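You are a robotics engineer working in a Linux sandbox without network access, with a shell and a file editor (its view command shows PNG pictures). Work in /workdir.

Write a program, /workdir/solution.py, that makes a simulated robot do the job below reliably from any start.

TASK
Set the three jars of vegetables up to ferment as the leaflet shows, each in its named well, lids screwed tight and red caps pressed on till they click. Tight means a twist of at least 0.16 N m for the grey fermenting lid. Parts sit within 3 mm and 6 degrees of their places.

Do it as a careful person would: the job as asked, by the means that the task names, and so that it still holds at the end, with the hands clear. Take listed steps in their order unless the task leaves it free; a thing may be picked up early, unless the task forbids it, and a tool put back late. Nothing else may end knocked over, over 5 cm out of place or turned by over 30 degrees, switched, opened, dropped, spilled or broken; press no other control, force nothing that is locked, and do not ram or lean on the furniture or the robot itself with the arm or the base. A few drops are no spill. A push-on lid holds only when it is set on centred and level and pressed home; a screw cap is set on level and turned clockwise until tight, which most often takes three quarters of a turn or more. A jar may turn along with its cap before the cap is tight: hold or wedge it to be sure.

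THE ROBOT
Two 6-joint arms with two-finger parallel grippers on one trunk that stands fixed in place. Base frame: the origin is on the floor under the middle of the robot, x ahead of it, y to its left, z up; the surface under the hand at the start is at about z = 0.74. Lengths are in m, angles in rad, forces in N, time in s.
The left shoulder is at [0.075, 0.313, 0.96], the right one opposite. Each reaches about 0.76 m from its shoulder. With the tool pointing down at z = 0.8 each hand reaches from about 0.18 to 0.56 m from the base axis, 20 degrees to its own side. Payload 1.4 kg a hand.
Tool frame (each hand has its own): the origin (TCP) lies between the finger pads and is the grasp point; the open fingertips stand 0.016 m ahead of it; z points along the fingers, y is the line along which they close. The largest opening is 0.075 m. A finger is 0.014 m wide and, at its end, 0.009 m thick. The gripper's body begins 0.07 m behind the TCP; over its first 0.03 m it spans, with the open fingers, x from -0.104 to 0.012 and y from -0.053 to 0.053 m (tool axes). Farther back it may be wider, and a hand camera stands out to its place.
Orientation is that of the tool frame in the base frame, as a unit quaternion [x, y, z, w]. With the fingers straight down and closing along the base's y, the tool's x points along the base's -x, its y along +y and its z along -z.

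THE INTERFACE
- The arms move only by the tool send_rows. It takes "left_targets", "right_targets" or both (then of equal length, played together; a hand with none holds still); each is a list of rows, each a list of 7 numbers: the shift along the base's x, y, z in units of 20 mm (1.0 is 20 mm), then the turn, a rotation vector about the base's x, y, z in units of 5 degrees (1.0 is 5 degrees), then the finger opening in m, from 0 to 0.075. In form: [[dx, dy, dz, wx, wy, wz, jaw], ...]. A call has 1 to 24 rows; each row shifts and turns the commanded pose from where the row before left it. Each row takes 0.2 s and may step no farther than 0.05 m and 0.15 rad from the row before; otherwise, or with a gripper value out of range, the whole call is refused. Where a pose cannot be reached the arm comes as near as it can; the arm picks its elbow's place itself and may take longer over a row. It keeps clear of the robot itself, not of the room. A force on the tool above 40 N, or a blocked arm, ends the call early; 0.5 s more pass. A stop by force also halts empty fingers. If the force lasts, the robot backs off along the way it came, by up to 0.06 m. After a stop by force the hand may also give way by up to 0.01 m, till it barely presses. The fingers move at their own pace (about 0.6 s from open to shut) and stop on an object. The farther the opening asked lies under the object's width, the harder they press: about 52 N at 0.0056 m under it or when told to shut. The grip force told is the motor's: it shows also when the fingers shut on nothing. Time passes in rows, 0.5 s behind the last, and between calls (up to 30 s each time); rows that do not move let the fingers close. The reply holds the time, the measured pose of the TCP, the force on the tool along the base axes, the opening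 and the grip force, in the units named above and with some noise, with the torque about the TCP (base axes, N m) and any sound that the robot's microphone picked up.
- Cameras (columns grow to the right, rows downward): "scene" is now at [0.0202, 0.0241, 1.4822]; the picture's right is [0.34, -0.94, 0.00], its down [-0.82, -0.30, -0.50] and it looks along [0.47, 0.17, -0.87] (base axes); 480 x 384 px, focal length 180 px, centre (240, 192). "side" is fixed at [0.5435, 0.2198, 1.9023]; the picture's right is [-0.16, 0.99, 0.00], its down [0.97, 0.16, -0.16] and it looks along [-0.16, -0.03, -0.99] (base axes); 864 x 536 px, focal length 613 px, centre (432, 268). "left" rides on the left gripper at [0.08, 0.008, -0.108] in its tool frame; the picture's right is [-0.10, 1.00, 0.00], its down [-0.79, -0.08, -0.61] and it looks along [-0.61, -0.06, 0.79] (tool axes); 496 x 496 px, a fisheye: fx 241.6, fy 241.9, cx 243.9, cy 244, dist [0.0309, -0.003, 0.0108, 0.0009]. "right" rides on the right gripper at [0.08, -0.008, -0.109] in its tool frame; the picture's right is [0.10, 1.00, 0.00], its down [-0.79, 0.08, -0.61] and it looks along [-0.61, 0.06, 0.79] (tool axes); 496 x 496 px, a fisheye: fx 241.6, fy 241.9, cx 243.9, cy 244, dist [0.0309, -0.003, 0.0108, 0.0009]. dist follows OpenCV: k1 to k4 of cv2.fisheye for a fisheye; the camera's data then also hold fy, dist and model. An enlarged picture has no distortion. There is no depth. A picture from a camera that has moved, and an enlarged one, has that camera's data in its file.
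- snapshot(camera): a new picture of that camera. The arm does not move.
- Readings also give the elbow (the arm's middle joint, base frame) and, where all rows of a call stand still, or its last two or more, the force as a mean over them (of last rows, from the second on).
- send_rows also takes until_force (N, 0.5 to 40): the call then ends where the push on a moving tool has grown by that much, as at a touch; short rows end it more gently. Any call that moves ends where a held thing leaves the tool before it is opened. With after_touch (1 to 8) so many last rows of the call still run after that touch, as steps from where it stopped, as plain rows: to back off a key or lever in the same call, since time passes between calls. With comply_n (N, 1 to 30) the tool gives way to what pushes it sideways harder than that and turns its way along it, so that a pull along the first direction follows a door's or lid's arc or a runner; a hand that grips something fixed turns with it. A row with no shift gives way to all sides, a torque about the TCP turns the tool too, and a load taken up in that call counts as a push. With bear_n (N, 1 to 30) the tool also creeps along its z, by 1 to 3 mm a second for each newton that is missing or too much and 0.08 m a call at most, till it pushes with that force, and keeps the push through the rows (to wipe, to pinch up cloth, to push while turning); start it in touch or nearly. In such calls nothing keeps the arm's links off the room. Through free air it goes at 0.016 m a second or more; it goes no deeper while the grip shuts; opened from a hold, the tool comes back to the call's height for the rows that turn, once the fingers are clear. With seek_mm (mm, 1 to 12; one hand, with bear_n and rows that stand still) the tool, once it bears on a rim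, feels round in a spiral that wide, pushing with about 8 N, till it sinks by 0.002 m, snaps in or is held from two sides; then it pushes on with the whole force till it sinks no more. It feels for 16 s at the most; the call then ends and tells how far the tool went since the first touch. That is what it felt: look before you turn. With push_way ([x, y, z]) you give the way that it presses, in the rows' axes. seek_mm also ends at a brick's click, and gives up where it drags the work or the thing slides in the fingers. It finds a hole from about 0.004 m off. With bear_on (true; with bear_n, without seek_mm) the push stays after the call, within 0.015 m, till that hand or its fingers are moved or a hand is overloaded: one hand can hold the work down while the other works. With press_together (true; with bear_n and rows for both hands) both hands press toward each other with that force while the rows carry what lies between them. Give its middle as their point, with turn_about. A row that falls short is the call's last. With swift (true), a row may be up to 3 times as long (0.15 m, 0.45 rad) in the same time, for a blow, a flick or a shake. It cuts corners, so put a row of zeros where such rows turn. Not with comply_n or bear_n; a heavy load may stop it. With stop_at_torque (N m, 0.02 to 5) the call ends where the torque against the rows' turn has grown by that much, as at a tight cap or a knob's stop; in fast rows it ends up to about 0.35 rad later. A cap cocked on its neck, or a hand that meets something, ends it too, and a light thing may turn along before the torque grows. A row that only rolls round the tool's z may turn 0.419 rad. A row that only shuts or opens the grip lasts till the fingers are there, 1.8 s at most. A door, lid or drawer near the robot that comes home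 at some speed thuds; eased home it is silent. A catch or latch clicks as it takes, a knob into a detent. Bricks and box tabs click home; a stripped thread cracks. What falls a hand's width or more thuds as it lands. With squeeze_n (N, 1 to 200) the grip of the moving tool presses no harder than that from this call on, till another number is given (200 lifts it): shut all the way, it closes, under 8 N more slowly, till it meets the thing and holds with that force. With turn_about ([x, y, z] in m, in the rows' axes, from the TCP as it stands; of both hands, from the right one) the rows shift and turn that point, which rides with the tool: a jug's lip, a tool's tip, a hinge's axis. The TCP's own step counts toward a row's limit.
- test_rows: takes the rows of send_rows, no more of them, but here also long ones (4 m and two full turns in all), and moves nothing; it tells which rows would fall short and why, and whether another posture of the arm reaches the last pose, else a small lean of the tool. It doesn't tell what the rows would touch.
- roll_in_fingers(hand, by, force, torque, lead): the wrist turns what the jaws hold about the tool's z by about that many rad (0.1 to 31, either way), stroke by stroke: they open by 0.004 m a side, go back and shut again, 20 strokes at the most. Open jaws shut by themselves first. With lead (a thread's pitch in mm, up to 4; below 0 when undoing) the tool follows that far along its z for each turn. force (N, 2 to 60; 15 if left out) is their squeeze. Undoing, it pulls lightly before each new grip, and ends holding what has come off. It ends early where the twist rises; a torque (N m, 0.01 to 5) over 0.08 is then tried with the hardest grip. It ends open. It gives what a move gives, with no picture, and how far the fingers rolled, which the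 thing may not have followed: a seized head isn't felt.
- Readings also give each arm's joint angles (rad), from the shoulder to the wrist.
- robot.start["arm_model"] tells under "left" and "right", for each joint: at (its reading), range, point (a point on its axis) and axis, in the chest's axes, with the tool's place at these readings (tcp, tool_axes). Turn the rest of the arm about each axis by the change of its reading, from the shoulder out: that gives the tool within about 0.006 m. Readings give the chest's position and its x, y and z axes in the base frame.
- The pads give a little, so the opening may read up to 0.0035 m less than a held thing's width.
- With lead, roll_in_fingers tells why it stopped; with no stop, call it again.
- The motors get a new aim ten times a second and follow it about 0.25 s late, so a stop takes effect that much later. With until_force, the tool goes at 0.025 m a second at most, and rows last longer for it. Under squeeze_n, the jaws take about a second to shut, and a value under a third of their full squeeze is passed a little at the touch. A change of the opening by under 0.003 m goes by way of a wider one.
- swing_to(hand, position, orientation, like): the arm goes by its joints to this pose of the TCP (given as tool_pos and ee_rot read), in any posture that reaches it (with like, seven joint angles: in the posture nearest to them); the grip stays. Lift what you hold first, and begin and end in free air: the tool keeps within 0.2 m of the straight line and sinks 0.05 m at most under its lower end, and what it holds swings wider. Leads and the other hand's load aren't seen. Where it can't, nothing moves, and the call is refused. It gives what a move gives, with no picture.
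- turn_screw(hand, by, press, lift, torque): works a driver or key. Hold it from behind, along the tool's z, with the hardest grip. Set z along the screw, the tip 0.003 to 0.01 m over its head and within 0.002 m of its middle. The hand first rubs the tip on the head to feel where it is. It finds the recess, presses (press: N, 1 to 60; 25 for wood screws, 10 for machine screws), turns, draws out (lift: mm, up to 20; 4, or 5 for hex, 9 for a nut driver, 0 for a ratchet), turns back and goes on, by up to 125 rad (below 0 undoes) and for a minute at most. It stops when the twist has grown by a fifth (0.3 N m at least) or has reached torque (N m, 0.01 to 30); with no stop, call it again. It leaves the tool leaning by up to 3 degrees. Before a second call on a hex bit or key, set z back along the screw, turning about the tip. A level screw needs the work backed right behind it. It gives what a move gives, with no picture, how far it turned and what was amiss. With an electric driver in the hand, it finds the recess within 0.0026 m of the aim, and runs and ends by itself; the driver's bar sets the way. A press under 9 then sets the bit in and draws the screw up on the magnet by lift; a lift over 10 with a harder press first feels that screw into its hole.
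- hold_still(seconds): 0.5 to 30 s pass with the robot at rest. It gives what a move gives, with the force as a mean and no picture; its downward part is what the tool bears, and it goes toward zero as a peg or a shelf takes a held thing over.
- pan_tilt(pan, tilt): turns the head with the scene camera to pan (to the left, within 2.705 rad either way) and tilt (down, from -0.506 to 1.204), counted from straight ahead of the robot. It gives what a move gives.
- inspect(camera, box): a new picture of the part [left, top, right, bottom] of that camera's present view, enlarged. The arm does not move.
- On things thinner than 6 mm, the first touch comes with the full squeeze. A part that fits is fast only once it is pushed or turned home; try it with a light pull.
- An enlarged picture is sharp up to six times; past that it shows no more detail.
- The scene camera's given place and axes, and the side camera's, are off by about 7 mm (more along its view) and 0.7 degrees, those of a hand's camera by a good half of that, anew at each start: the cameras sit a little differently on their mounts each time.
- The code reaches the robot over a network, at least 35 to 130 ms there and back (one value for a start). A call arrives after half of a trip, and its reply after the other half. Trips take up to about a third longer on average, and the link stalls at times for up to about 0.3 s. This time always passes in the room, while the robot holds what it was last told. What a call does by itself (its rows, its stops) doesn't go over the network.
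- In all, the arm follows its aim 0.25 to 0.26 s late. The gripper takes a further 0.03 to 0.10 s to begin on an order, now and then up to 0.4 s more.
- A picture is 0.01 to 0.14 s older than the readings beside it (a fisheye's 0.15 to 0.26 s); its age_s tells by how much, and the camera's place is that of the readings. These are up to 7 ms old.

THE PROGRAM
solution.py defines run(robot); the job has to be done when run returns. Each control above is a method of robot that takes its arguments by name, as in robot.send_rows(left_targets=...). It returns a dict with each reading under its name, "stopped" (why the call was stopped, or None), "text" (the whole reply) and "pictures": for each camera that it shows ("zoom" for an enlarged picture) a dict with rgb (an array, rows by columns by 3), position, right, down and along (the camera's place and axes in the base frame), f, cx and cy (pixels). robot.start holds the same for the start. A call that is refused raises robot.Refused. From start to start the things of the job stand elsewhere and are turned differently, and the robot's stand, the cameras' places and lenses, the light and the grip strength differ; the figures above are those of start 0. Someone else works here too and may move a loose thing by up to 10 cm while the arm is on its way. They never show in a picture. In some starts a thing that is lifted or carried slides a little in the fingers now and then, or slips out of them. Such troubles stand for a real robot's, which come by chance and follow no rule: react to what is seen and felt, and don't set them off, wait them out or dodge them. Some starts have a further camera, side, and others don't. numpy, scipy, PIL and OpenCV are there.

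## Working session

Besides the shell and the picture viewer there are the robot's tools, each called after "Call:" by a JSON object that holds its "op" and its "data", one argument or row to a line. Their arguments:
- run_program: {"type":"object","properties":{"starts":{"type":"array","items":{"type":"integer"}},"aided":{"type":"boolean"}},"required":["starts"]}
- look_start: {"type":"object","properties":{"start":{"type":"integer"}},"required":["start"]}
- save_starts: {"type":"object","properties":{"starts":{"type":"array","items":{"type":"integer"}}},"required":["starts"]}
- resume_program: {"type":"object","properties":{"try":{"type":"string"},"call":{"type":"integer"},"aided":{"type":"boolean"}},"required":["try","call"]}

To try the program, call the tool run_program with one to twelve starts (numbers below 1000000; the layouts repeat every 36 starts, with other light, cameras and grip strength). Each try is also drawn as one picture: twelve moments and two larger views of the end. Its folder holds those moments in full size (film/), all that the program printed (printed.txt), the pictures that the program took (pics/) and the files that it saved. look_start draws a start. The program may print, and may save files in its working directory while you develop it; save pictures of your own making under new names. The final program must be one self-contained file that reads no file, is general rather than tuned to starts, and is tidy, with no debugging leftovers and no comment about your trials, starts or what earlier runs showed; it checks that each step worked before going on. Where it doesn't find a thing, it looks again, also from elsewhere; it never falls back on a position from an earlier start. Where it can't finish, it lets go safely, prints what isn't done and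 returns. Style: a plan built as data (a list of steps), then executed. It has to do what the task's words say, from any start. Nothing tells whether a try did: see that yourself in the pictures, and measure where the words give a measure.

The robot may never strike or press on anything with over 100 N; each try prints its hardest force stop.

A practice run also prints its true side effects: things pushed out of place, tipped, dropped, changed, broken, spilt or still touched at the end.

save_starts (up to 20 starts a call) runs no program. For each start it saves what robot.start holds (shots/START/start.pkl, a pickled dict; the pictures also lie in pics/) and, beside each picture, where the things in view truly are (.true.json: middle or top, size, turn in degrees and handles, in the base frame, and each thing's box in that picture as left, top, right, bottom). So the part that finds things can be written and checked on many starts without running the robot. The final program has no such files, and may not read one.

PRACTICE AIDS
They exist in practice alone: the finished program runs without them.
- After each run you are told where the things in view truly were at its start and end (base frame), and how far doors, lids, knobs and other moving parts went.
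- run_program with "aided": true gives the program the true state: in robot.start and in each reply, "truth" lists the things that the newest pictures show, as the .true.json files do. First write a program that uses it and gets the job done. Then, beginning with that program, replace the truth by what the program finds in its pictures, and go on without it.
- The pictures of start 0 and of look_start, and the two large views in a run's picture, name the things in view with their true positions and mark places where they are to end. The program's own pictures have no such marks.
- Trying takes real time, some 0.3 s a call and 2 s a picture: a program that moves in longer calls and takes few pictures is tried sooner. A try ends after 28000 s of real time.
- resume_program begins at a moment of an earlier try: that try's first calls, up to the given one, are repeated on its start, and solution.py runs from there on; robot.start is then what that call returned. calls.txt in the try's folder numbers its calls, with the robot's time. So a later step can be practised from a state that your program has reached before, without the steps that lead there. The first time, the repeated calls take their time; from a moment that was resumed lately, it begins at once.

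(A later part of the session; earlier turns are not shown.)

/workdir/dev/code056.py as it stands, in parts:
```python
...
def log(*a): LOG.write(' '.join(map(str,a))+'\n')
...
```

Call:
{"op": "run_program", "data": {
  "starts": [716,717,718,719,720,721,722,723,724,725,726,727],
  "aided": true
}}

```text
start 716: the program ran to its end; ended at 1150 s after 678 calls; force stops 0; side effects: none; picture: runs/056_start716/film.png
truly, at the start (base frame, m): fermenting jar stand middle [0.345, 0.017, 0.754], turned 80.0 degrees; kraut jar middle [0.435, 0.427, 0.792], turned 142.0 degrees; stoneware weight middle [0.322, 0.265, 0.755], turned 1.0 degrees; clear airlock middle [0.455, -0.149, 0.774], turned 27.0 degrees; yellow airlock float middle [0.652, -0.31, 0.755], turned 0.0 degrees; beet jar middle [0.461, 0.303, 0.792], turned -27.0 degrees; stoneware weight middle [0.435, 0.562, 0.755], turned 164.0 degrees; clear airlock middle [0.389, -0.238, 0.774], turned -120.0 degrees; yellow airlock float middle [0.284, -0.435, 0.755], turned 52.0 degrees; carrot jar middle [0.316, 0.552, 0.792], turned -36.0 degrees; stoneware weight middle [0.294, 0.372, 0.755], turned -22.0 degrees; clear airlock middle [0.699, -0.226, 0.774], turned 169.0 degrees; yellow airlock float middle [0.312, -0.192, 0.755], turned -11.0 degrees; grey fermenting lid middle [0.473, 0.203, 0.754], turned 85.0 degrees; red airlock cap middle [0.339, -0.374, 0.746], turned 62.0 degrees; grey fermenting lid middle [0.485, 0.064, 0.754], turned 168.0 degrees
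truly, at the end (base frame, m): fermenting jar stand middle [0.345, 0.017, 0.754], turned 80.0 degrees; kraut jar middle [0.326, -0.083, 0.802], turned -135.0 degrees; stoneware weight middle [0.325, -0.082, 0.837], turned 111.0 degrees; clear airlock middle [0.326, -0.083, 0.889], turned 46.0 degrees; yellow airlock float middle [0.363, 0.117, 0.895], turned 54.0 degrees; beet jar middle [0.344, 0.017, 0.802], turned 175.0 degrees; stoneware weight middle [0.345, 0.019, 0.837], turned -30.0 degrees; clear airlock middle [0.344, 0.018, 0.889], turned -82.0 degrees; yellow airlock float middle [0.346, 0.02, 0.895], turned 147.0 degrees; carrot jar middle [0.362, 0.117, 0.802], turned 170.0 degrees; stoneware weight middle [0.361, 0.118, 0.837], turned -177.0 degrees; clear airlock middle [0.362, 0.117, 0.889], turned -174.0 degrees; yellow airlock float middle [0.327, -0.081, 0.895], turned 1.0 degrees; grey fermenting lid middle [0.344, 0.017, 0.856], turned -74.0 degrees; red airlock cap middle [0.344, 0.018, 0.92], turned 126.0 degrees; grey fermenting lid middle [0.362, 0.117, 0.856], turned 120.0 degrees
undone 0

start 717: the program ran to its end; ended at 1218 s after 701 calls; force stops 0; side effects: none; picture: runs/056_start717/film.png
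truly, at the start (base frame, m): fermenting jar stand middle [0.369, 0.099, 0.754], turned -91.0 degrees; kraut jar middle [0.441, 0.438, 0.792], turned 89.0 degrees; stoneware weight middle [0.418, 0.57, 0.755], turned 59.0 degrees; clear airlock middle [0.275, -0.003, 0.774], turned -165.0 degrees; yellow airlock float middle [0.374, -0.288, 0.755], turned -84.0 degrees; beet jar middle [0.319, 0.454, 0.792], turned -110.0 degrees; stoneware weight middle [0.473, 0.289, 0.755], turned 101.0 degrees; clear airlock middle [0.438, -0.231, 0.774], turned -39.0 degrees; yellow airlock float middle [0.623, -0.264, 0.755], turned 56.0 degrees; carrot jar middle [0.566, 0.364, 0.792], turned -78.0 degrees; stoneware weight middle [0.278, 0.288, 0.755], turned -157.0 degrees; clear airlock middle [0.703, -0.253, 0.774], turned -36.0 degrees; yellow airlock float middle [0.388, -0.11, 0.755], turned -95.0 degrees; grey fermenting lid middle [0.382, 0.319, 0.754], turned -55.0 degrees; red airlock cap middle [0.305, -0.106, 0.746], turned 157.0 degrees; grey fermenting lid middle [0.479, 0.111, 0.754], turned -109.0 degrees
truly, at the end (base frame, m): fermenting jar stand middle [0.369, 0.099, 0.754], turned -91.0 degrees; kraut jar middle [0.371, 0.199, 0.802], turned 4.0 degrees; stoneware weight middle [0.372, 0.1, 0.837], turned 178.0 degrees; clear airlock middle [0.371, 0.199, 0.889], turned -67.0 degrees; yellow airlock float middle [0.368, 0.0, 0.895], turned -39.0 degrees; beet jar middle [0.371, 0.1, 0.802], turned 13.0 degrees; stoneware weight middle [0.37, 0.199, 0.837], turned 39.0 degrees; clear airlock middle [0.371, 0.1, 0.889], turned -3.0 degrees; yellow airlock float middle [0.371, 0.098, 0.895], turned 99.0 degrees; carrot jar middle [0.367, 0.0, 0.802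], turned 34.0 degrees; stoneware weight middle [0.368, -0.001, 0.837], turned 12.0 degrees; clear airlock middle [0.367, 0.0, 0.889], turned -29.0 degrees; yellow airlock float middle [0.37, 0.199, 0.895], turned -69.0 degrees; grey fermenting lid middle [0.371, 0.199, 0.856], turned -122.0 degrees; red airlock cap middle [0.371, 0.199, 0.92], turned -163.0 degrees; grey fermenting lid middle [0.371, 0.1, 0.856], turned 116.0 degrees
undone 0

start 718: the program ran to its end; ended at 1318 s after 752 calls; force stops 0; side effects: none; picture: runs/056_start718/film.png
truly, at the start (base frame, m): fermenting jar stand middle [0.42, 0.215, 0.754], turned -90.0 degrees; kraut jar middle [0.46, 0.65, 0.792], turned -89.0 degrees; stoneware weight middle [0.32, 0.237, 0.755], turned -50.0 degrees; clear airlock middle [0.491, -0.284, 0.774], turned -74.0 degrees; yellow airlock float middle [0.449, -0.237, 0.755], turned -91.0 degrees; beet jar middle [0.527, 0.326, 0.792], turned -13.0 degrees; stoneware weight middle [0.633, 0.647, 0.755], turned 12.0 degrees; clear airlock middle [0.643, -0.054, 0.774], turned -10.0 degrees; yellow airlock float middle [0.329, 0.097, 0.755], turned 156.0 degrees; carrot jar middle [0.587, 0.527, 0.792], turned -148.0 degrees; stoneware weight middle [0.366, 0.471, 0.755], turned -167.0 degrees; clear airlock middle [0.716, -0.139, 0.774], turned 14.0 degrees; yellow airlock float middle [0.442, -0.045, 0.755], turned 107.0 degrees; grey fermenting lid middle [0.453, 0.553, 0.754], turned -171.0 degrees; red airlock cap middle [0.398, -0.124, 0.746], turned 52.0 degrees; grey fermenting lid middle [0.541, 0.191, 0.754], turned -159.0 degrees
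truly, at the end (base frame, m): fermenting jar stand middle [0.42, 0.215, 0.754], turned -90.0 degrees; kraut jar middle [0.42, 0.315, 0.802], turned 180.0 degrees; stoneware weight middle [0.421, 0.214, 0.837], turned -154.0 degrees; clear airlock middle [0.42, 0.315, 0.889], turned 18.0 degrees; yellow airlock float middle [0.42, 0.114, 0.895], turned -51.0 degrees; beet jar middle [0.421, 0.214, 0.802], turned 151.0 degrees; stoneware weight middle [0.421, 0.115, 0.837], turned 163.0 degrees; clear airlock middle [0.421, 0.215, 0.889], turned 45.0 degrees; yellow airlock float middle [0.422, 0.215, 0.895], turned -106.0 degrees; carrot jar middle [0.42, 0.115, 0.802], turned -7.0 degrees; stoneware weight middle [0.419, 0.315, 0.837], turned 114.0 degrees; clear airlock middle [0.42, 0.114, 0.889], turned 64.0 degrees; yellow airlock float middle [0.421, 0.314, 0.895], turned 151.0 degrees; grey fermenting lid middle [0.421, 0.214, 0.856], turned -37.0 degrees; red airlock cap middle [0.42, 0.315, 0.92], turned 105.0 degrees; grey fermenting lid middle [0.42, 0.115, 0.856], turned 64.0 degrees
undone 0

start 719: the program ran to its end; ended at 1357 s after 781 calls; force stops 0; side effects: none; picture: runs/056_start719/film.png
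truly, at the start (base frame, m): fermenting jar stand middle [0.473, 0.269, 0.754], turned 87.0 degrees; kraut jar middle [0.527, 0.593, 0.792], turned -114.0 degrees; stoneware weight middle [0.352, 0.357, 0.755], turned 97.0 degrees; clear airlock middle [0.704, -0.111, 0.774], turned -40.0 degrees; yellow airlock float middle [0.732, -0.034, 0.755], turned 150.0 degrees; beet jar middle [0.64, 0.582, 0.792], turned 3.0 degrees; stoneware weight middle [0.371, 0.681, 0.755], turned 12.0 degrees; clear airlock middle [0.35, -0.074, 0.774], turned 177.0 degrees; yellow airlock float middle [0.494, -0.196, 0.755], turned 175.0 degrees; carrot jar middle [0.345, 0.576, 0.792], turned 69.0 degrees; stoneware weight middle [0.433, 0.542, 0.755], turned -170.0 degrees; clear airlock middle [0.439, -0.126, 0.774], turned 32.0 degrees; yellow airlock float middle [0.56, 0.065, 0.755], turned 65.0 degrees; grey fermenting lid middle [0.586, 0.302, 0.754], turned -65.0 degrees; red airlock cap middle [0.364, 0.029, 0.746], turned 86.0 degrees; grey fermenting lid middle [0.588, 0.191, 0.754], turned -61.0 degrees
truly, at the end (base frame, m): fermenting jar stand middle [0.473, 0.269, 0.754], turned 87.0 degrees; kraut jar middle [0.467, 0.169, 0.802], turned 102.0 degrees; stoneware weight middle [0.47, 0.269, 0.837], turned 35.0 degrees; clear airlock middle [0.48, 0.367, 0.889], turned 21.0 degrees; yellow airlock float middle [0.479, 0.369, 0.895], turned 143.0 degrees; beet jar middle [0.471, 0.268, 0.802], turned -74.0 degrees; stoneware weight middle [0.468, 0.169, 0.837], turned -153.0 degrees; clear airlock middle [0.467, 0.168, 0.889], turned -149.0 degrees; yellow airlock float middle [0.472, 0.268, 0.895], turned -120.0 degrees; carrot jar middle [0.48, 0.367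, 0.802], turned -124.0 degrees; stoneware weight middle [0.481, 0.367, 0.837], turned 9.0 degrees; clear airlock middle [0.471, 0.268, 0.889], turned 76.0 degrees; yellow airlock float middle [0.466, 0.169, 0.895], turned 65.0 degrees; grey fermenting lid middle [0.471, 0.268, 0.856], turned -161.0 degrees; red airlock cap middle [0.467, 0.168, 0.92], turned 110.0 degrees; grey fermenting lid middle [0.48, 0.367, 0.856], turned -168.0 degrees
undone 0

start 720: the program ran to its end; ended at 1111 s after 640 calls; force stops 0; side effects: none; picture: runs/056_start720/film.png
truly, at the start (base frame, m): fermenting jar stand middle [0.338, 0.232, 0.754], turned -90.0 degrees; kraut jar middle [0.372, 0.684, 0.792], turned 65.0 degrees; stoneware weight middle [0.375, 0.594, 0.755], turned 148.0 degrees; clear airlock middle [0.309, -0.095, 0.774], turned 45.0 degrees; yellow airlock float middle [0.397, -0.249, 0.755], turned -13.0 degrees; beet jar middle [0.522, 0.399, 0.792], turned 68.0 degrees; stoneware weight middle [0.289, 0.529, 0.755], turned 125.0 degrees; clear airlock middle [0.316, -0.159, 0.774], turned 129.0 degrees; yellow airlock float middle [0.432, 0.127, 0.755], turned -102.0 degrees; carrot jar middle [0.642, 0.575, 0.792], turned 41.0 degrees; stoneware weight middle [0.468, 0.558, 0.755], turned 64.0 degrees; clear airlock middle [0.573, -0.241, 0.774], turned -21.0 degrees; yellow airlock float middle [0.588, -0.035, 0.755], turned -3.0 degrees; grey fermenting lid middle [0.412, 0.455, 0.754], turned 118.0 degrees; red airlock cap middle [0.383, -0.057, 0.746], turned -39.0 degrees; grey fermenting lid middle [0.499, 0.285, 0.754], turned -137.0 degrees
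truly, at the end (base frame, m): fermenting jar stand middle [0.338, 0.232, 0.754], turned -90.0 degrees; kraut jar middle [0.337, 0.333, 0.802], turned -30.0 degrees; stoneware weight middle [0.339, 0.233, 0.837], turned -59.0 degrees; clear airlock middle [0.336, 0.332, 0.889], turned 111.0 degrees; yellow airlock float middle [0.339, 0.132, 0.895], turned 36.0 degrees; beet jar middle [0.338, 0.233, 0.802], turned -108.0 degrees; stoneware weight middle [0.339, 0.133, 0.837], turned -27.0 degrees; clear airlock middle [0.338, 0.233, 0.889], turned 177.0 degrees; yellow airlock float middle [0.337, 0.332, 0.895], turned -64.0 degrees; carrot jar middle [0.338, 0.133, 0.802], turned -16.0 degrees; stoneware weight middle [0.336, 0.333, 0.837], turned -11.0 degrees; clear airlock middle [0.338, 0.133, 0.889], turned 31.0 degrees; yellow airlock float middle [0.338, 0.232, 0.895], turned 17.0 degrees; grey fermenting lid middle [0.338, 0.133, 0.856], turned -12.0 degrees; red airlock cap middle [0.336, 0.332, 0.92], turned 17.0 degrees; grey fermenting lid middle [0.338, 0.233, 0.856], turned 61.0 degrees
undone 0

start 721: the program ran to its end; ended at 1152 s after 652 calls; force stops 0; side effects: none; picture: runs/056_start721/film.png
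truly, at the start (base frame, m): fermenting jar stand middle [0.37, 0.265, 0.754], turned -90.0 degrees; kraut jar middle [0.449, 0.627, 0.792], turned 95.0 degrees; stoneware weight middle [0.424, 0.702, 0.755], turned -159.0 degrees; clear airlock middle [0.657, -0.016, 0.774], turned -82.0 degrees; yellow airlock float middle [0.49, 0.318, 0.755], turned 17.0 degrees; beet jar middle [0.383, 0.525, 0.792], turned 171.0 degrees; stoneware weight middle [0.291, 0.534, 0.755], turned 131.0 degrees; clear airlock middle [0.4, -0.2, 0.774], turned 3.0 degrees; yellow airlock float middle [0.468, -0.134, 0.755], turned -5.0 degrees; carrot jar middle [0.539, 0.713, 0.792], turned 138.0 degrees; stoneware weight middle [0.348, 0.642, 0.755], turned -25.0 degrees; clear airlock middle [0.342, -0.116, 0.774], turned 47.0 degrees; yellow airlock float middle [0.566, -0.199, 0.755], turned 170.0 degrees; grey fermenting lid middle [0.492, 0.444, 0.754], turned 9.0 degrees; red airlock cap middle [0.469, 0.251, 0.746], turned -18.0 degrees; grey fermenting lid middle [0.601, 0.603, 0.754], turned -46.0 degrees
truly, at the end (base frame, m): fermenting jar stand middle [0.37, 0.265, 0.754], turned -90.0 degrees; kraut jar middle [0.37, 0.365, 0.802], turned 15.0 degrees; stoneware weight middle [0.37, 0.166, 0.837], turned 0.0 degrees; clear airlock middle [0.37, 0.166, 0.889], turned -67.0 degrees; yellow airlock float middle [0.371, 0.365, 0.895], turned 26.0 degrees; beet jar middle [0.369, 0.264, 0.802], turned 52.0 degrees; stoneware weight middle [0.369, 0.265, 0.837], turned -2.0 degrees; clear airlock middle [0.369, 0.264, 0.889], turned 52.0 degrees; yellow airlock float middle [0.368, 0.265, 0.895], turned 36.0 degrees; carrot jar middle [0.369, 0.165, 0.802], turned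 -38.0 degrees; stoneware weight middle [0.37, 0.366, 0.837], turned -116.0 degrees; clear airlock middle [0.37, 0.365, 0.889], turned 114.0 degrees; yellow airlock float middle [0.371, 0.165, 0.895], turned -145.0 degrees; grey fermenting lid middle [0.37, 0.365, 0.856], turned -42.0 degrees; red airlock cap middle [0.369, 0.264, 0.92], turned 43.0 degrees; grey fermenting lid middle [0.369, 0.165, 0.856], turned 131.0 degrees
undone 0

start 722: the program ran to its end; ended at 1181 s after 682 calls; force stops 0; side effects: none; picture: runs/056_start722/film.png
truly, at the start (base frame, m): fermenting jar stand middle [0.317, 0.197, 0.754], turned -92.0 degrees; kraut jar middle [0.445, 0.501, 0.792], turned -134.0 degrees; stoneware weight middle [0.418, 0.619, 0.755], turned -17.0 degrees; clear airlock middle [0.561, -0.223, 0.774], turned 111.0 degrees; yellow airlock float middle [0.234, 0.207, 0.755], turned -167.0 degrees; beet jar middle [0.533, 0.493, 0.792], turned -176.0 degrees; stoneware weight middle [0.64, 0.567, 0.755], turned 136.0 degrees; clear airlock middle [0.327, -0.274, 0.774], turned 175.0 degrees; yellow airlock float middle [0.409, -0.004, 0.755], turned 115.0 degrees; carrot jar middle [0.257, 0.587, 0.792], turned 81.0 degrees; stoneware weight middle [0.337, 0.424, 0.755], turned 76.0 degrees; clear airlock middle [0.27, -0.191, 0.774], turned -90.0 degrees; yellow airlock float middle [0.26, 0.012, 0.755], turned 112.0 degrees; grey fermenting lid middle [0.449, 0.281, 0.754], turned -73.0 degrees; red airlock cap middle [0.307, -0.063, 0.746], turned -65.0 degrees; grey fermenting lid middle [0.426, 0.195, 0.754], turned 85.0 degrees
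truly, at the end (base frame, m): fermenting jar stand middle [0.317, 0.197, 0.754], turned -92.0 degrees; kraut jar middle [0.321, 0.296, 0.802], turned 14.0 degrees; clear airlock middle [0.316, 0.196, 0.889], turned 166.0 degrees; yellow airlock float middle [0.321, 0.296, 0.895], turned -138.0 degrees; beet jar middle [0.316, 0.196, 0.802], turned -48.0 degrees; stoneware weight middle [0.313, 0.097, 0.837], turned -8.0 degrees; clear airlock middle [0.312, 0.097, 0.889], turned -139.0 degrees; yellow airlock float middle [0.312, 0.097, 0.895], turned 102.0 degrees; carrot jar middle [0.312, 0.097, 0.802], turned -124.0 degrees; stoneware weight middle [0.322, 0.296, 0.837], turned -140.0 degrees; clear airlock middle [0.32, 0.296, 0.889], turned -24.0 degrees; yellow airlock float middle [0.317, 0.196, 0.895], turned 160.0 degrees; grey fermenting lid middle [0.316, 0.196, 0.856], turned 112.0 degrees; red airlock cap middle [0.32, 0.296, 0.92], turned -10.0 degrees; grey fermenting lid middle [0.312, 0.097, 0.856], turned 13.0 degrees; red airlock cap middle [0.312, 0.097, 0.92], turned 133.0 degrees
undone 0

start 723: the program ran to its end; ended at 1135 s after 631 calls; force stops 0; side effects: none; picture: runs/056_start723/film.png
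truly, at the start (base frame, m): fermenting jar stand middle [0.317, 0.125, 0.754], turned -89.0 degrees; kraut jar middle [0.331, 0.601, 0.792], turned 139.0 degrees; stoneware weight middle [0.398, 0.396, 0.755], turned 26.0 degrees; clear airlock middle [0.264, -0.323, 0.774], turned -114.0 degrees; yellow airlock float middle [0.642, -0.121, 0.755], turned -20.0 degrees; beet jar middle [0.283, 0.511, 0.792], turned -2.0 degrees; stoneware weight middle [0.248, 0.35, 0.755], turned -6.0 degrees; clear airlock middle [0.511, -0.363, 0.774], turned 25.0 degrees; yellow airlock float middle [0.591, -0.159, 0.755], turned -63.0 degrees; carrot jar middle [0.607, 0.459, 0.792], turned 26.0 degrees; stoneware weight middle [0.51, 0.545, 0.755], turned 119.0 degrees; clear airlock middle [0.271, -0.217, 0.774], turned -17.0 degrees; yellow airlock float middle [0.539, -0.155, 0.755], turned 67.0 degrees; grey fermenting lid middle [0.486, 0.412, 0.754], turned 8.0 degrees; red airlock cap middle [0.346, -0.075, 0.746], turned 91.0 degrees; grey fermenting lid middle [0.456, 0.125, 0.754], turned 84.0 degrees
truly, at the end (base frame, m): fermenting jar stand middle [0.317, 0.125, 0.754], turned -89.0 degrees; kraut jar middle [0.315, 0.224, 0.802], turned -6.0 degrees; stoneware weight middle [0.315, 0.223, 0.837], turned -86.0 degrees; clear airlock middle [0.319, 0.025, 0.889], turned -85.0 degrees; yellow airlock float middle [0.319, 0.026, 0.895], turned -15.0 degrees; beet jar middle [0.317, 0.124, 0.802], turned -161.0 degrees; stoneware weight middle [0.318, 0.025, 0.837], turned 142.0 degrees; clear airlock middle [0.317, 0.124, 0.889], turned 93.0 degrees; yellow airlock float middle [0.317, 0.124, 0.895], turned -18.0 degrees; carrot jar middle [0.319, 0.025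, 0.802], turned -112.0 degrees; stoneware weight middle [0.318, 0.124, 0.837], turned -24.0 degrees; clear airlock middle [0.315, 0.224, 0.889], turned 36.0 degrees; yellow airlock float middle [0.317, 0.225, 0.895], turned 110.0 degrees; grey fermenting lid middle [0.315, 0.224, 0.856], turned -101.0 degrees; red airlock cap middle [0.317, 0.124, 0.92], turned 95.0 degrees; grey fermenting lid middle [0.317, 0.124, 0.856], turned -4.0 degrees
undone 0

start 724: the program ran to its end; ended at 1150 s after 666 calls; force stops 0; side effects: none; picture: runs/056_start724/film.png
truly, at the start (base frame, m): fermenting jar stand middle [0.37, 0.165, 0.754], turned -90.0 degrees; kraut jar middle [0.462, 0.512, 0.792], turned 173.0 degrees; stoneware weight middle [0.372, 0.364, 0.755], turned 78.0 degrees; clear airlock middle [0.529, 0.026, 0.774], turned -43.0 degrees; yellow airlock float middle [0.302, -0.2, 0.755], turned -74.0 degrees; beet jar middle [0.476, 0.401, 0.792], turned 146.0 degrees; stoneware weight middle [0.278, 0.228, 0.755], turned 104.0 degrees; clear airlock middle [0.7, -0.105, 0.774], turned 41.0 degrees; yellow airlock float middle [0.386, -0.285, 0.755], turned -20.0 degrees; carrot jar middle [0.384, 0.607, 0.792], turned 141.0 degrees; stoneware weight middle [0.358, 0.465, 0.755], turned -120.0 degrees; clear airlock middle [0.628, -0.128, 0.774], turned 144.0 degrees; yellow airlock float middle [0.465, -0.188, 0.755], turned 137.0 degrees; grey fermenting lid middle [0.588, 0.46, 0.754], turned -177.0 degrees; red airlock cap middle [0.356, -0.048, 0.746], turned -8.0 degrees; grey fermenting lid middle [0.473, 0.141, 0.754], turned -109.0 degrees
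truly, at the end (base frame, m): fermenting jar stand middle [0.37, 0.165, 0.754], turned -90.0 degrees; kraut jar middle [0.369, 0.264, 0.802], turned 80.0 degrees; stoneware weight middle [0.371, 0.163, 0.837], turned -84.0 degrees; clear airlock middle [0.369, 0.265, 0.889], turned -19.0 degrees; yellow airlock float middle [0.369, 0.264, 0.895], turned -17.0 degrees; beet jar middle [0.37, 0.164, 0.802], turned -26.0 degrees; stoneware weight middle [0.369, 0.063, 0.837], turned -41.0 degrees; clear airlock middle [0.369, 0.064, 0.889], turned 37.0 degrees; yellow airlock float middle [0.369, 0.165, 0.895], turned 35.0 degrees; carrot jar middle [0.369, 0.064, 0.802], turned -133.0 degrees; stoneware weight middle [0.369, 0.265, 0.837], turned 154.0 degrees; clear airlock middle [0.37, 0.164, 0.889], turned -176.0 degrees; yellow airlock float middle [0.369, 0.065, 0.895], turned 171.0 degrees; grey fermenting lid middle [0.369, 0.064, 0.856], turned -71.0 degrees; red airlock cap middle [0.369, 0.265, 0.92], turned 34.0 degrees; grey fermenting lid middle [0.37, 0.164, 0.856], turned 160.0 degrees
undone 0

start 725: the program ran to its end; ended at 1251 s after 685 calls; force stops 0; side effects: none; picture: runs/056_start725/film.png
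truly, at the start (base frame, m): fermenting jar stand middle [0.359, 0.192, 0.754], turned -89.0 degrees; kraut jar middle [0.3, 0.587, 0.792], turned 154.0 degrees; stoneware weight middle [0.293, 0.463, 0.755], turned 65.0 degrees; clear airlock middle [0.395, -0.081, 0.757], turned -98.0 degrees; yellow airlock float middle [0.388, -0.121, 0.755], turned 95.0 degrees; beet jar middle [0.53, 0.641, 0.792], turned 72.0 degrees; stoneware weight middle [0.371, 0.685, 0.755], turned -158.0 degrees; clear airlock middle [0.407, -0.272, 0.774], turned 39.0 degrees; yellow airlock float middle [0.248, -0.121, 0.755], turned 175.0 degrees; carrot jar middle [0.412, 0.533, 0.792], turned 104.0 degrees; stoneware weight middle [0.292, 0.388, 0.755], turned -153.0 degrees; clear airlock middle [0.311, -0.171, 0.774], turned -158.0 degrees; yellow airlock float middle [0.517, -0.267, 0.755], turned 55.0 degrees; grey fermenting lid middle [0.413, 0.41, 0.754], turned -54.0 degrees; red airlock cap middle [0.262, 0.056, 0.746], turned -11.0 degrees; grey fermenting lid middle [0.479, 0.192, 0.754], turned 34.0 degrees
truly, at the end (base frame, m): fermenting jar stand middle [0.359, 0.192, 0.754], turned -89.0 degrees; kraut jar middle [0.355, 0.291, 0.802], turned -102.0 degrees; clear airlock middle [0.363, 0.092, 0.889], turned -101.0 degrees; yellow airlock float middle [0.359, 0.192, 0.895], turned 134.0 degrees; beet jar middle [0.359, 0.192, 0.802], turned -87.0 degrees; stoneware weight middle [0.355, 0.29, 0.837], turned -54.0 degrees; clear airlock middle [0.358, 0.191, 0.889], turned 118.0 degrees; yellow airlock float middle [0.357, 0.291, 0.895], turned -113.0 degrees; carrot jar middle [0.362, 0.092, 0.802], turned -10.0 degrees; stoneware weight middle [0.362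, 0.091, 0.837], turned 93.0 degrees; clear airlock middle [0.355, 0.291, 0.889], turned -98.0 degrees; yellow airlock float middle [0.361, 0.09, 0.895], turned 104.0 degrees; grey fermenting lid middle [0.355, 0.291, 0.856], turned 84.0 degrees; red airlock cap middle [0.355, 0.291, 0.92], turned 52.0 degrees; grey fermenting lid middle [0.362, 0.092, 0.856], turned 6.0 degrees; red airlock cap middle [0.363, 0.092, 0.92], turned -124.0 degrees
undone 0

start 726: the program ran to its end; ended at 1287 s after 771 calls; force stops 0; side effects: none; picture: runs/056_start726/film.png
truly, at the start (base frame, m): fermenting jar stand middle [0.442, 0.196, 0.754], turned -85.0 degrees; kraut jar middle [0.42, 0.572, 0.792], turned 98.0 degrees; stoneware weight middle [0.567, 0.438, 0.755], turned 56.0 degrees; clear airlock middle [0.407, -0.016, 0.774], turned 74.0 degrees; yellow airlock float middle [0.661, -0.096, 0.755], turned -124.0 degrees; beet jar middle [0.42, 0.444, 0.792], turned -113.0 degrees; stoneware weight middle [0.647, 0.553, 0.755], turned -56.0 degrees; clear airlock middle [0.474, -0.171, 0.774], turned 66.0 degrees; yellow airlock float middle [0.367, -0.213, 0.755], turned 136.0 degrees; carrot jar middle [0.531, 0.541, 0.792], turned 34.0 degrees; stoneware weight middle [0.333, 0.628, 0.755], turned -96.0 degrees; clear airlock middle [0.49, 0.002, 0.774], turned 8.0 degrees; yellow airlock float middle [0.404, -0.161, 0.755], turned 1.0 degrees; grey fermenting lid middle [0.575, 0.322, 0.754], turned -68.0 degrees; red airlock cap middle [0.31, 0.136, 0.746], turned -46.0 degrees; grey fermenting lid middle [0.58, 0.161, 0.754], turned 19.0 degrees
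truly, at the end (base frame, m): fermenting jar stand middle [0.442, 0.196, 0.754], turned -85.0 degrees; kraut jar middle [0.432, 0.296, 0.802], turned -120.0 degrees; stoneware weight middle [0.443, 0.196, 0.837], turned -175.0 degrees; clear airlock middle [0.432, 0.296, 0.889], turned 115.0 degrees; yellow airlock float middle [0.451, 0.096, 0.895], turned -98.0 degrees; beet jar middle [0.442, 0.196, 0.802], turned 18.0 degrees; stoneware weight middle [0.451, 0.096, 0.837], turned 152.0 degrees; clear airlock middle [0.451, 0.097, 0.889], turned 94.0 degrees; yellow airlock float middle [0.442, 0.196, 0.895], turned 180.0 degrees; carrot jar middle [0.451, 0.097, 0.802], turned -124.0 degrees; stoneware weight middle [0.431, 0.296, 0.837], turned 33.0 degrees; clear airlock middle [0.442, 0.196, 0.889], turned 28.0 degrees; yellow airlock float middle [0.432, 0.296, 0.895], turned 53.0 degrees; grey fermenting lid middle [0.432, 0.296, 0.856], turned 139.0 degrees; red airlock cap middle [0.442, 0.196, 0.92], turned -28.0 degrees; grey fermenting lid middle [0.442, 0.196, 0.856], turned -152.0 degrees
undone 0

start 727: the program ran to its end; ended at 1220 s after 724 calls; force stops 0; side effects: none; picture: runs/056_start727/film.png
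truly, at the start (base frame, m): fermenting jar stand middle [0.42, 0.115, 0.754], turned -90.0 degrees; kraut jar middle [0.389, 0.363, 0.792], turned -11.0 degrees; stoneware weight middle [0.499, 0.341, 0.755], turned -177.0 degrees; clear airlock middle [0.49, -0.162, 0.774], turned 45.0 degrees; yellow airlock float middle [0.607, -0.035, 0.755], turned 105.0 degrees; beet jar middle [0.59, 0.352, 0.792], turned -163.0 degrees; stoneware weight middle [0.544, 0.441, 0.755], turned -29.0 degrees; clear airlock middle [0.41, -0.361, 0.774], turned -36.0 degrees; yellow airlock float middle [0.455, -0.212, 0.755], turned -92.0 degrees; carrot jar middle [0.706, 0.41, 0.792], turned 52.0 degrees; stoneware weight middle [0.619, 0.507, 0.755], turned 16.0 degrees; clear airlock middle [0.533, -0.016, 0.774], turned -3.0 degrees; yellow airlock float middle [0.431, -0.159, 0.755], turned 89.0 degrees; grey fermenting lid middle [0.537, 0.251, 0.754], turned -138.0 degrees; red airlock cap middle [0.319, 0.207, 0.746], turned 127.0 degrees; grey fermenting lid middle [0.399, -0.097, 0.754], turned -78.0 degrees
truly, at the end (base frame, m): fermenting jar stand middle [0.42, 0.115, 0.754], turned -90.0 degrees; kraut jar middle [0.418, 0.214, 0.802], turned 135.0 degrees; stoneware weight middle [0.418, 0.214, 0.837], turned -18.0 degrees; clear airlock middle [0.42, 0.114, 0.889], turned 76.0 degrees; yellow airlock float middle [0.422, 0.115, 0.895], turned 109.0 degrees; beet jar middle [0.42, 0.114, 0.802], turned 62.0 degrees; stoneware weight middle [0.42, 0.113, 0.837], turned -176.0 degrees; clear airlock middle [0.418, 0.013, 0.889], turned 16.0 degrees; yellow airlock float middle [0.419, 0.015, 0.895], turned -69.0 degrees; carrot jar middle [0.418, 0.013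, 0.802], turned -144.0 degrees; stoneware weight middle [0.419, 0.013, 0.837], turned 138.0 degrees; clear airlock middle [0.419, 0.214, 0.889], turned 25.0 degrees; yellow airlock float middle [0.421, 0.214, 0.895], turned 127.0 degrees; grey fermenting lid middle [0.42, 0.114, 0.856], turned 106.0 degrees; red airlock cap middle [0.419, 0.214, 0.92], turned -136.0 degrees; grey fermenting lid middle [0.418, 0.214, 0.856], turned 138.0 degrees
undone 0
```

```bash
cd /workdir/dev; sed -e "s/053\*/056*/" w37.py > w38.py; CODE=code056.py python w38.py; CODE=code056.py python w30.py '056*' | grep -v side; grep -h "^PRINT" ../runs/056*/log.txt | cut -c1-140 | sed 's/[0-9.-]\+/N/g' | sort | uniq -c | sort -rn; grep -H "CENTRE" ../runs/056*/log.txt | sed 's#../runs/056_start##; s#/log.txt:CENTRE##' | awk '{k=$1" "$2; if(k!=p){printf "\n%s:",k; p=k}; if($3=="held") printf " %s %s",$5,$6; else printf " | left %s %s true %s %s w %s %s",$5,$6,$12,$13,$18,$19}'
```

```text
36
jar true mean [-0.61  0.71] rms 1.72 est-true mean [ 0.64 -0.36] rms 1.16 moved rms 0.00 turned [0. 0.]
weight true mean [-0.44  0.66] rms 1.65 est-true mean [ 0.17 -0.14] rms 0.99 moved rms 0.59 turned [0. 1.]
lid true mean [-0.21 -0.31] rms 1.44 est-true mean [0.04 0.5 ] rms 1.22 moved rms 2.28 turned [115.5 176. ]
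airlock true mean [-0.3 -0.3] rms 1.48 est-true mean [0.18 0.22] rms 0.89 moved rms 0.34 turned [0. 0.]
float true mean [-0.28 -0.28] rms 1.44 est-true mean [0.16 0.16] rms 0.85 moved rms 0.17 turned [0. 0.]
cap true mean [-0.25 -0.33] rms 1.44 est-true mean [0.12 0.19] rms 0.84 moved rms 0.29 turned [0. 0.]
weight after weight 30 true mean [-0.1   0.03] rms 1.00 | est-true mean [0.02 0.15] rms 0.64
weight after lid 31 true mean [0.29 0.06] rms 1.23 | est-true mean [-0.27  0.07] rms 1.56
   moved since [0.37 0.07] rms 1.68
weight after airlock 33 true mean [0.27 0.03] rms 1.18 | est-true mean [-0.31  0.09] rms 1.53
   moved since [0.37 0.03] rms 1.67
float after float 31 true mean [0.45 0.39] rms 1.57 | est-true mean [-0.25 -0.17] rms 0.78
float after cap 31 true mean [0.52 0.29] rms 1.56 | est-true mean [-0.09  0.01] rms 0.64
   moved since [ 0.06 -0.1 ] rms 0.78
jar offset percentiles [0.93 1.24 1.81 2.2  2.33 2.68]
      2 PRINT weight for the carrot: the weight sits N mm aside, N mm high and leans N degrees
      1 PRINT weight for the beet: the weight sits N mm aside, N mm high and leans N degrees
      1 PRINT lid for the kraut: the lid is not where it was
      1 PRINT lid for the carrot: the right arm does not reach
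      1 PRINT lid for the carrot: one airlock is not where it was
      1 PRINT jar for the kraut: the jar is not where it was
      1 PRINT jar for the kraut: the jar has shifted
      1 PRINT jar for the beet: the jar is not where it was
      1 PRINT airlock for the kraut: the airlock does not rest as it seemed to

716 kraut: [-2.0 -0.7] [-1.7 0.4] [-2.0 -0.5] [-1.2 -0.5] [-1.6 -0.8] [-2.6 -0.7] | left [-2.7 -0.7] true [-1.6 -1.5] w [-2.6 -0.5]
716 beet: [-0.7 2.5] [-1.8 0.1] [-0.9 0.6] [0.0 0.6] | left [0.0 0.7] true [-0.9 -0.0] w [0.1 2.0]
716 carrot: [-0.1 1.9] [1.5 1.3] [0.2 0.9] | left [0.6 0.9] true [-0.4 1.5] w [-1.4 2.5]
717 kraut: [0.0 1.8] [0.3 0.5] | left [0.1 0.8] true [-0.3 -0.0] w [-1.3 -0.0]
717 beet: [0.2 1.3] [0.8 1.3] [2.3 1.9] [2.2 2.3] [2.0 0.1] [2.2 1.5] | left [1.9 1.7] true [2.2 0.9] w [3.2 0.9]
717 carrot: [-0.8 1.8] [2.0 0.5] [2.0 1.7] [2.0 1.9] [1.8 2.0] [1.9 1.9] | left [1.3 2.2] true [0.7 0.9] w [1.7 -0.1]
718 kraut: [1.3 -0.3] [0.2 0.1] | left [-0.2 0.3] true [-0.6 -0.1] w [-1.6 -0.1]
718 beet: [-0.3 2.4] [-1.6 -0.8] [-0.3 -1.1] [-1.5 -1.0] [-1.3 -0.9] [1.0 -0.8] | left [0.9 -0.7] true [1.1 -1.0] w [1.1 -1.0]
718 carrot: [-0.8 1.9] [-1.2 -0.5] [-1.1 -0.9] [-1.2 -0.4] [0.7 -0.7] [0.2 -0.1] | left [0.1 -0.1] true [1.0 -0.0] w [2.0 -1.0]
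719 kraut: [-1.5 0.3] [-1.2 0.1] [0.2 -0.3] | left [0.2 -0.5] true [0.4 -0.1] w [0.4 0.9]
719 beet: [1.1 0.3] [-0.6 -0.7] | left [-1.0 -1.0] true [-1.9 -1.0] w [-2.9 0.0]
719 carrot: [-1.8 1.9] [1.0 -0.5] [0.7 -0.9] [1.2 -0.9] [0.9 -1.0] [0.1 -0.4] | left [0.5 -1.0] true [1.8 -2.0] w [2.8 -2.0]
720 kraut: [-1.2 2.4] [-0.5 0.8] | left [-0.5 0.7] true [-2.3 0.9] w [-3.3 0.9]
720 beet: [-1.1 2.4] [1.4 1.7] [-0.8 2.1] [0.3 1.3] [1.4 -0.1] [0.6 0.8] | left [0.5 1.5] true [0.1 1.0] w [1.1 1.0]
720 carrot: [-0.8 2.4] [1.3 0.6] [-0.2 0.9] | left [-0.4 1.0] true [1.7 0.9] w [2.7 1.9]
721 kraut: [-1.5 -0.5] [0.3 0.7] | left [-0.2 0.7] true [0.4 -0.0] w [1.4 1.0]
721 beet: [-1.8 1.0] [-1.1 -0.1] | left [-0.9 -0.1] true [-0.9 -1.0] w [0.1 -0.0]
721 carrot: [-1.2 2.0] [-1.1 -0.6] [-1.0 -0.7] [-1.1 -0.6] [-0.5 0.9] | left [-0.1 1.6] true [-1.2 0.0] w [-0.2 1.0]
722 kraut: [-1.8 0.2] [-2.0 -1.4] [-1.2 -1.1] [-1.3 -1.3] [0.7 -1.0] [-0.9 -0.8] | left [-0.4 -0.1] true [0.4 -1.0] w [1.4 -1.0]
722 beet: [-1.6 -0.2] [-1.7 0.6] [-1.0 -0.6] [-1.1 -0.2] [-1.2 1.6] [-1.4 -0.4] | left [-1.1 0.1] true [-0.9 -1.1] w [-0.9 -1.1]
722 carrot: [-1.7 1.7] [-1.0 -0.5] [-1.5 0.2] [-0.8 0.4] | left [-0.4 0.9] true [-1.1 0.0] w [-0.1 0.0]
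723 kraut: [-1.5 1.2] [-1.6 -0.3] [-0.1 -0.9] | left [-0.7 -1.2] true [0.7 -1.0] w [0.7 -2.0]
723 beet: [-0.1 1.9] [-1.0 0.5] [0.9 -0.0] | left [0.7 -0.1] true [0.2 0.0] w [1.2 -1.0]
723 carrot: [-1.8 0.3] [-0.8 -0.4] | left [-0.7 -1.0] true [-0.3 0.0] w [-1.3 0.0]
724 kraut: [-1.7 1.7] [-0.9 -0.2] | left [-1.2 -0.2] true [-1.1 -1.2] w [-1.1 -0.2]
724 beet: [-1.5 2.3] [-1.4 0.5] [-0.8 -0.6] [-1.0 -0.3] [-0.4 0.2] | left [-0.1 -0.5] true [0.1 -1.1] w [1.1 -2.1]
724 carrot: [0.8 1.7] [1.6 0.7] [1.6 1.6] [-1.5 -0.3] [-1.5 -0.8] [-1.8 -1.1] | left [-0.9 -0.9] true [-0.4 -0.9] w [-0.4 -1.9]
725 kraut: [-1.5 1.8] [1.1 2.1] [1.1 1.6] [0.9 -0.7] [1.0 -0.8] [1.6 2.1] | left [-0.2 0.7] true [-1.2 -1.1] w [-1.2 -2.1]
725 beet: [-1.6 2.2] [-1.1 1.8] [-1.4 -0.9] [-0.5 -0.2] | left [-0.7 0.5] true [0.1 -1.0] w [1.1 0.0]
725 carrot: [-0.8 1.7] [0.7 0.3] | left [0.5 0.2] true [0.5 -0.1] w [0.5 -1.1]
726 kraut: [1.3 1.7] [1.1 -0.5] [1.1 -0.7] [1.3 1.4] [-1.1 0.8] [1.4 0.5] | left [-0.4 0.5] true [-1.3 0.3] w [-2.3 0.3]
726 beet: [1.3 2.2] [1.7 0.6] [1.3 0.9] [-0.7 -1.1] [1.1 1.0] [-1.3 -0.7] | left [-0.1 -0.4] true [0.2 -0.0] w [1.2 -0.0]
726 carrot: [0.1 2.3] [2.0 1.0] [1.8 1.3] [0.6 0.3] | left [0.3 0.1] true [0.7 0.7] w [0.7 -0.3]
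727 kraut: [0.1 -1.7] [-1.3 -1.0] [-1.0 -1.3] [-0.8 -1.3] [-1.4 -1.1] [-1.1 -1.3] | left [-1.0 -0.5] true [-1.0 -1.1] w [-1.0 -1.1]
727 beet: [-1.5 1.6] [-1.0 1.2] [-1.2 0.7] [0.5 -0.2] | left [0.7 1.0] true [0.1 0.0] w [0.1 -2.0]
727 carrot: [-2.0 2.0] [-1.3 -0.4] [-1.2 -0.7] [-1.2 -0.7] [-1.3 -0.8] [-1.1 -0.6] | left [-0.2 -0.4] true [-2.5 -1.9] w [-1.5 -1.9]
```

```bash
cd /workdir/dev && grep -H -B14 -A22 "right arm does not reach'" ../runs/056*/log.txt | cut -c13-230 | sed 's#start\([0-9]*\)/log.txt#\1#'; python - <<'E'
import re,glob,numpy as np
from numpy.linalg import norm
seqs=[]
for f in sorted(glob.glob('/workdir/runs/056*/log.txt')):
    cur=[]
    for l in open(f):
        m=re.match(r'CENTRE (\w+) (held|left) jar \[(\S+) (\S+)\]',l)
        if m:
            cur.append([float(m[3]),float(m[4])])
            if m[2]=='left':
                if len(cur)<7 or norm(cur[-2])<1: cur=cur[:-1]
                seqs.append(np.array(cur));cur=[]
a=np.array([(s[0],s[1]) for s in seqs if len(s)>1]);print('first',a[:,1].mean(0),np.sqrt((a[:,1]**2).sum(1).mean()),'gain',(a[:,0]*a[:,1]).sum()/(a[:,0]**2).sum())
b=np.array([(s[i-1],s[i],s[i+1]) for s in seqs for i in range(1,len(s)-1)]);print(len(b),'later',np.sqrt((b[:,2]**2).sum(1).mean()),'gain',(b[:,1]*b[:,2]).sum(0)/(b[:,1]**2).sum(0))
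g=(b[:,1]*b[:,2]).sum()/(b[:,1]**2).sum();print(g,np.sqrt(((b[:,2]-g*b[:,1])**2).sum(1).mean()))
c=np.array([(s[i-1],s[i],s[i+1]) for s in seqs for i in range(2,len(s)-1)]);X=np.stack([c[:,0].ravel(),c[:,1].ravel()],1);print(np.linalg.lstsq(X,c[:,2].ravel(),rcond=None)[0])
print(np.mean([len(s) for s in seqs]))
E
```

```text
717-  look 299 wel:0.75[1.1 0.3 0.5] jar:0.80[0.7 0.0 1.0] lid:0.85[0.6 1.1 -0.2]  jar-true[-9.5 -8.9 -0.1] lean 0.1/0 lid*-true[-9.0 -8.3 -1.1] lean 0.4/0
717-CENTRE beet held jar [2.2 1.5] lid [2.7 2.2 91.3] true [2.1 0.9] (39.0, 0, 0.803) w [3.1 0.9] F [-1.8 -0.3 1.1]
717-  drv 300 l n6 at[357.9 88.5 861.8] miss[0.7 0.7 0.8] F[1.4 -1.9 1.4] Tz 0.11 w 57.4 p0  foot 841.9 true 371 100 856 117 0 jar 371 100 803 14 0
717-  grip 301 (0.0744,) -> 74.6 f 0.1 moved[-0.1 -0.8 0.1]
717-  drv 302 l n9 at[359.4 88.3 915.0] miss[1.4 0.6 0.2] F[-0.3 -0.8 -1.6] Tz 0.01 w 74.6  
717-  look 303 jar:0.71[-0.6 -0.5 1.3] lid:0.86[-0.0 0.0 -0.4]  jar-true[-9.8 -8.7 0.9] lean 0.1/0 lid-true[-9.8 -8.7 -0.3] lean 0.1/0
717-CENTRE beet left jar [1.9 1.7] lid [1.9 1.8 92.1] true [2.2 0.9] (13.0, 0, 0.802) w [3.2 0.9] F [-0.3 -0.8 -1.6]
717-STEP lid for the carrot  try 0 call 303 cpu 87 wall 750
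717-PICK lid right at[504.0 -5.8 753.9] cost 0.04 tilt 15 short 0.0 place False
717-  drv 305 l n34 at[107.6 610.7 1019.4] miss[1.4 1.6 0.9] F[-0.2 -0.6 -0.9] Tz 0.01 w 74.6  
717-  drv 307 r n28 at[323.7 50.4 947.1] miss[-4.2 1.9 0.2] F[-1.3 -3.6 -0.5] Tz -0.01 w 74.9  
717-  look 309 sta:0.79[-2.6 -1.3 -2.3] wei:0.58 lid:0.90 lid:0.92 flo:0.94 lid:0.85 jar:0.80 wel:0.83 wel:0.90 wel:0.86 air:0.71 
717-  drv 310 r n11 at[470.7 -28.9 901.5] miss[1.9 -0.8 -1.0] F[-5.0 -3.0 -1.8] Tz 0.02 w 74.9  
717-  look 311 sta:0.85[-0.3 4.8 1.5] wei:0.69 lid:0.92 wei:0.78 lid:0.85 lid:0.86 cap:0.99 flo:0.99 jar:0.67 wel:0.90 wel:0.77 air:0.70 
717:TROUBLE Hindered('the right arm does not reach') at ['fit:2454', 'fetch:2446', 'pick:2181', 'reach_for:2166', 'go_over:2035', 'travel:1381', 'paced:1332']
717-PRINT lid for the carrot: the right arm does not reach
717-STEP lid for the carrot (recover) try 1 call 311 cpu 90 wall 774
717-  drv 312 r n8 at[474.3 -35.9 929.2] miss[1.3 -0.5 -0.2] F[-5.8 -3.1 -1.4] Tz -0.02 w 74.9  
717-  drv 314 r n32 at[84.4 -629.6 1024.6] miss[-0.8 -0.7 0.2] F[0.5 -1.8 1.7] Tz -0.02 w 74.9  
717-  look 316 lea:1.00[0.1 -0.2 0.6] sta:0.84[0.0 -0.0 0.0] rac:0.97[0.1 -0.3 0.0]  sta-true[-6.7 -7.8 -0.4] lean 0.2/0
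717-  look 322 sta:0.93 rac:0.94 cap:1.00 cap:1.00 flo:0.99 flo:0.99 air:0.81 
717-  look 322 lea:1.00 sta:0.86 rac:0.81 wel:0.88 wel:0.91 wel:0.89 jar:0.82 cap:0.99 flo:0.99 wei:0.76 lid:0.91 lid:0.86 lid:0.97 air:0.74 
717-  look 322  
717-  look 322 lea:1.00 rac:0.95 cap:0.99 flo:0.99 flo:0.99 air:0.70 air:0.83 
717-  look 322 lea:0.90 rac:0.93 lid:0.94 lid:0.92 lid:0.98 
717-  look 322 lea:1.00 
717-  SURVEY missing []
717-STEP lid for the carrot  try 1 call 322 cpu 95 wall 793
717-PICK lid left at[506.9 -4.1 753.9] cost 0.23 tilt 20 short 0.0 place False
717-  drv 324 l n36 at[504.1 -2.5 802.5] miss[-0.3 -1.3 0.3] F[-1.8 -0.1 1.6] Tz 0.03 w 74.6  
717-  look 325 sta:0.80 lid:0.89 flo:0.99 cap:0.86 flo:0.88 wel:0.81 air:0.53 
717-  look 326 lid:0.78[-0.2 0.3 0.3] 
717-  drv 327 l n6 at[504.8 0.3 761.1] miss[0.5 1.5 -0.2] F[-0.3 -0.1 1.2] Tz 0.02 w 74.6  
717-  look 328 lid:0.73[1.5 1.3 -0.0] 
717-  drv 329 l n1 at[504.9 -1.7 759.3] miss[0.5 -0.5 -0.1] F[-2.3 2.3 1.1] Tz 0.02 w 74.6  
717-  grip 330 (0.0,) -> 57.9 f 59.7 moved[0.7 0.1 -0.0]
717-  drv 331 l n5 at[503.1 -0.9 781.3] miss[-2.5 0.6 -3.0] F[0.1 -0.1 -1.6] Tz 0.01 w 57.9  
first [-0.24722222  0.26388889] 1.5403823479181322 gain 0.3120533301303225
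94 later 1.606204724504718 gain [0.62149324 0.59410538]
0.6113337551852631 1.2037134916285268
[0.23571793 0.42402674]
4.611111111111111
```

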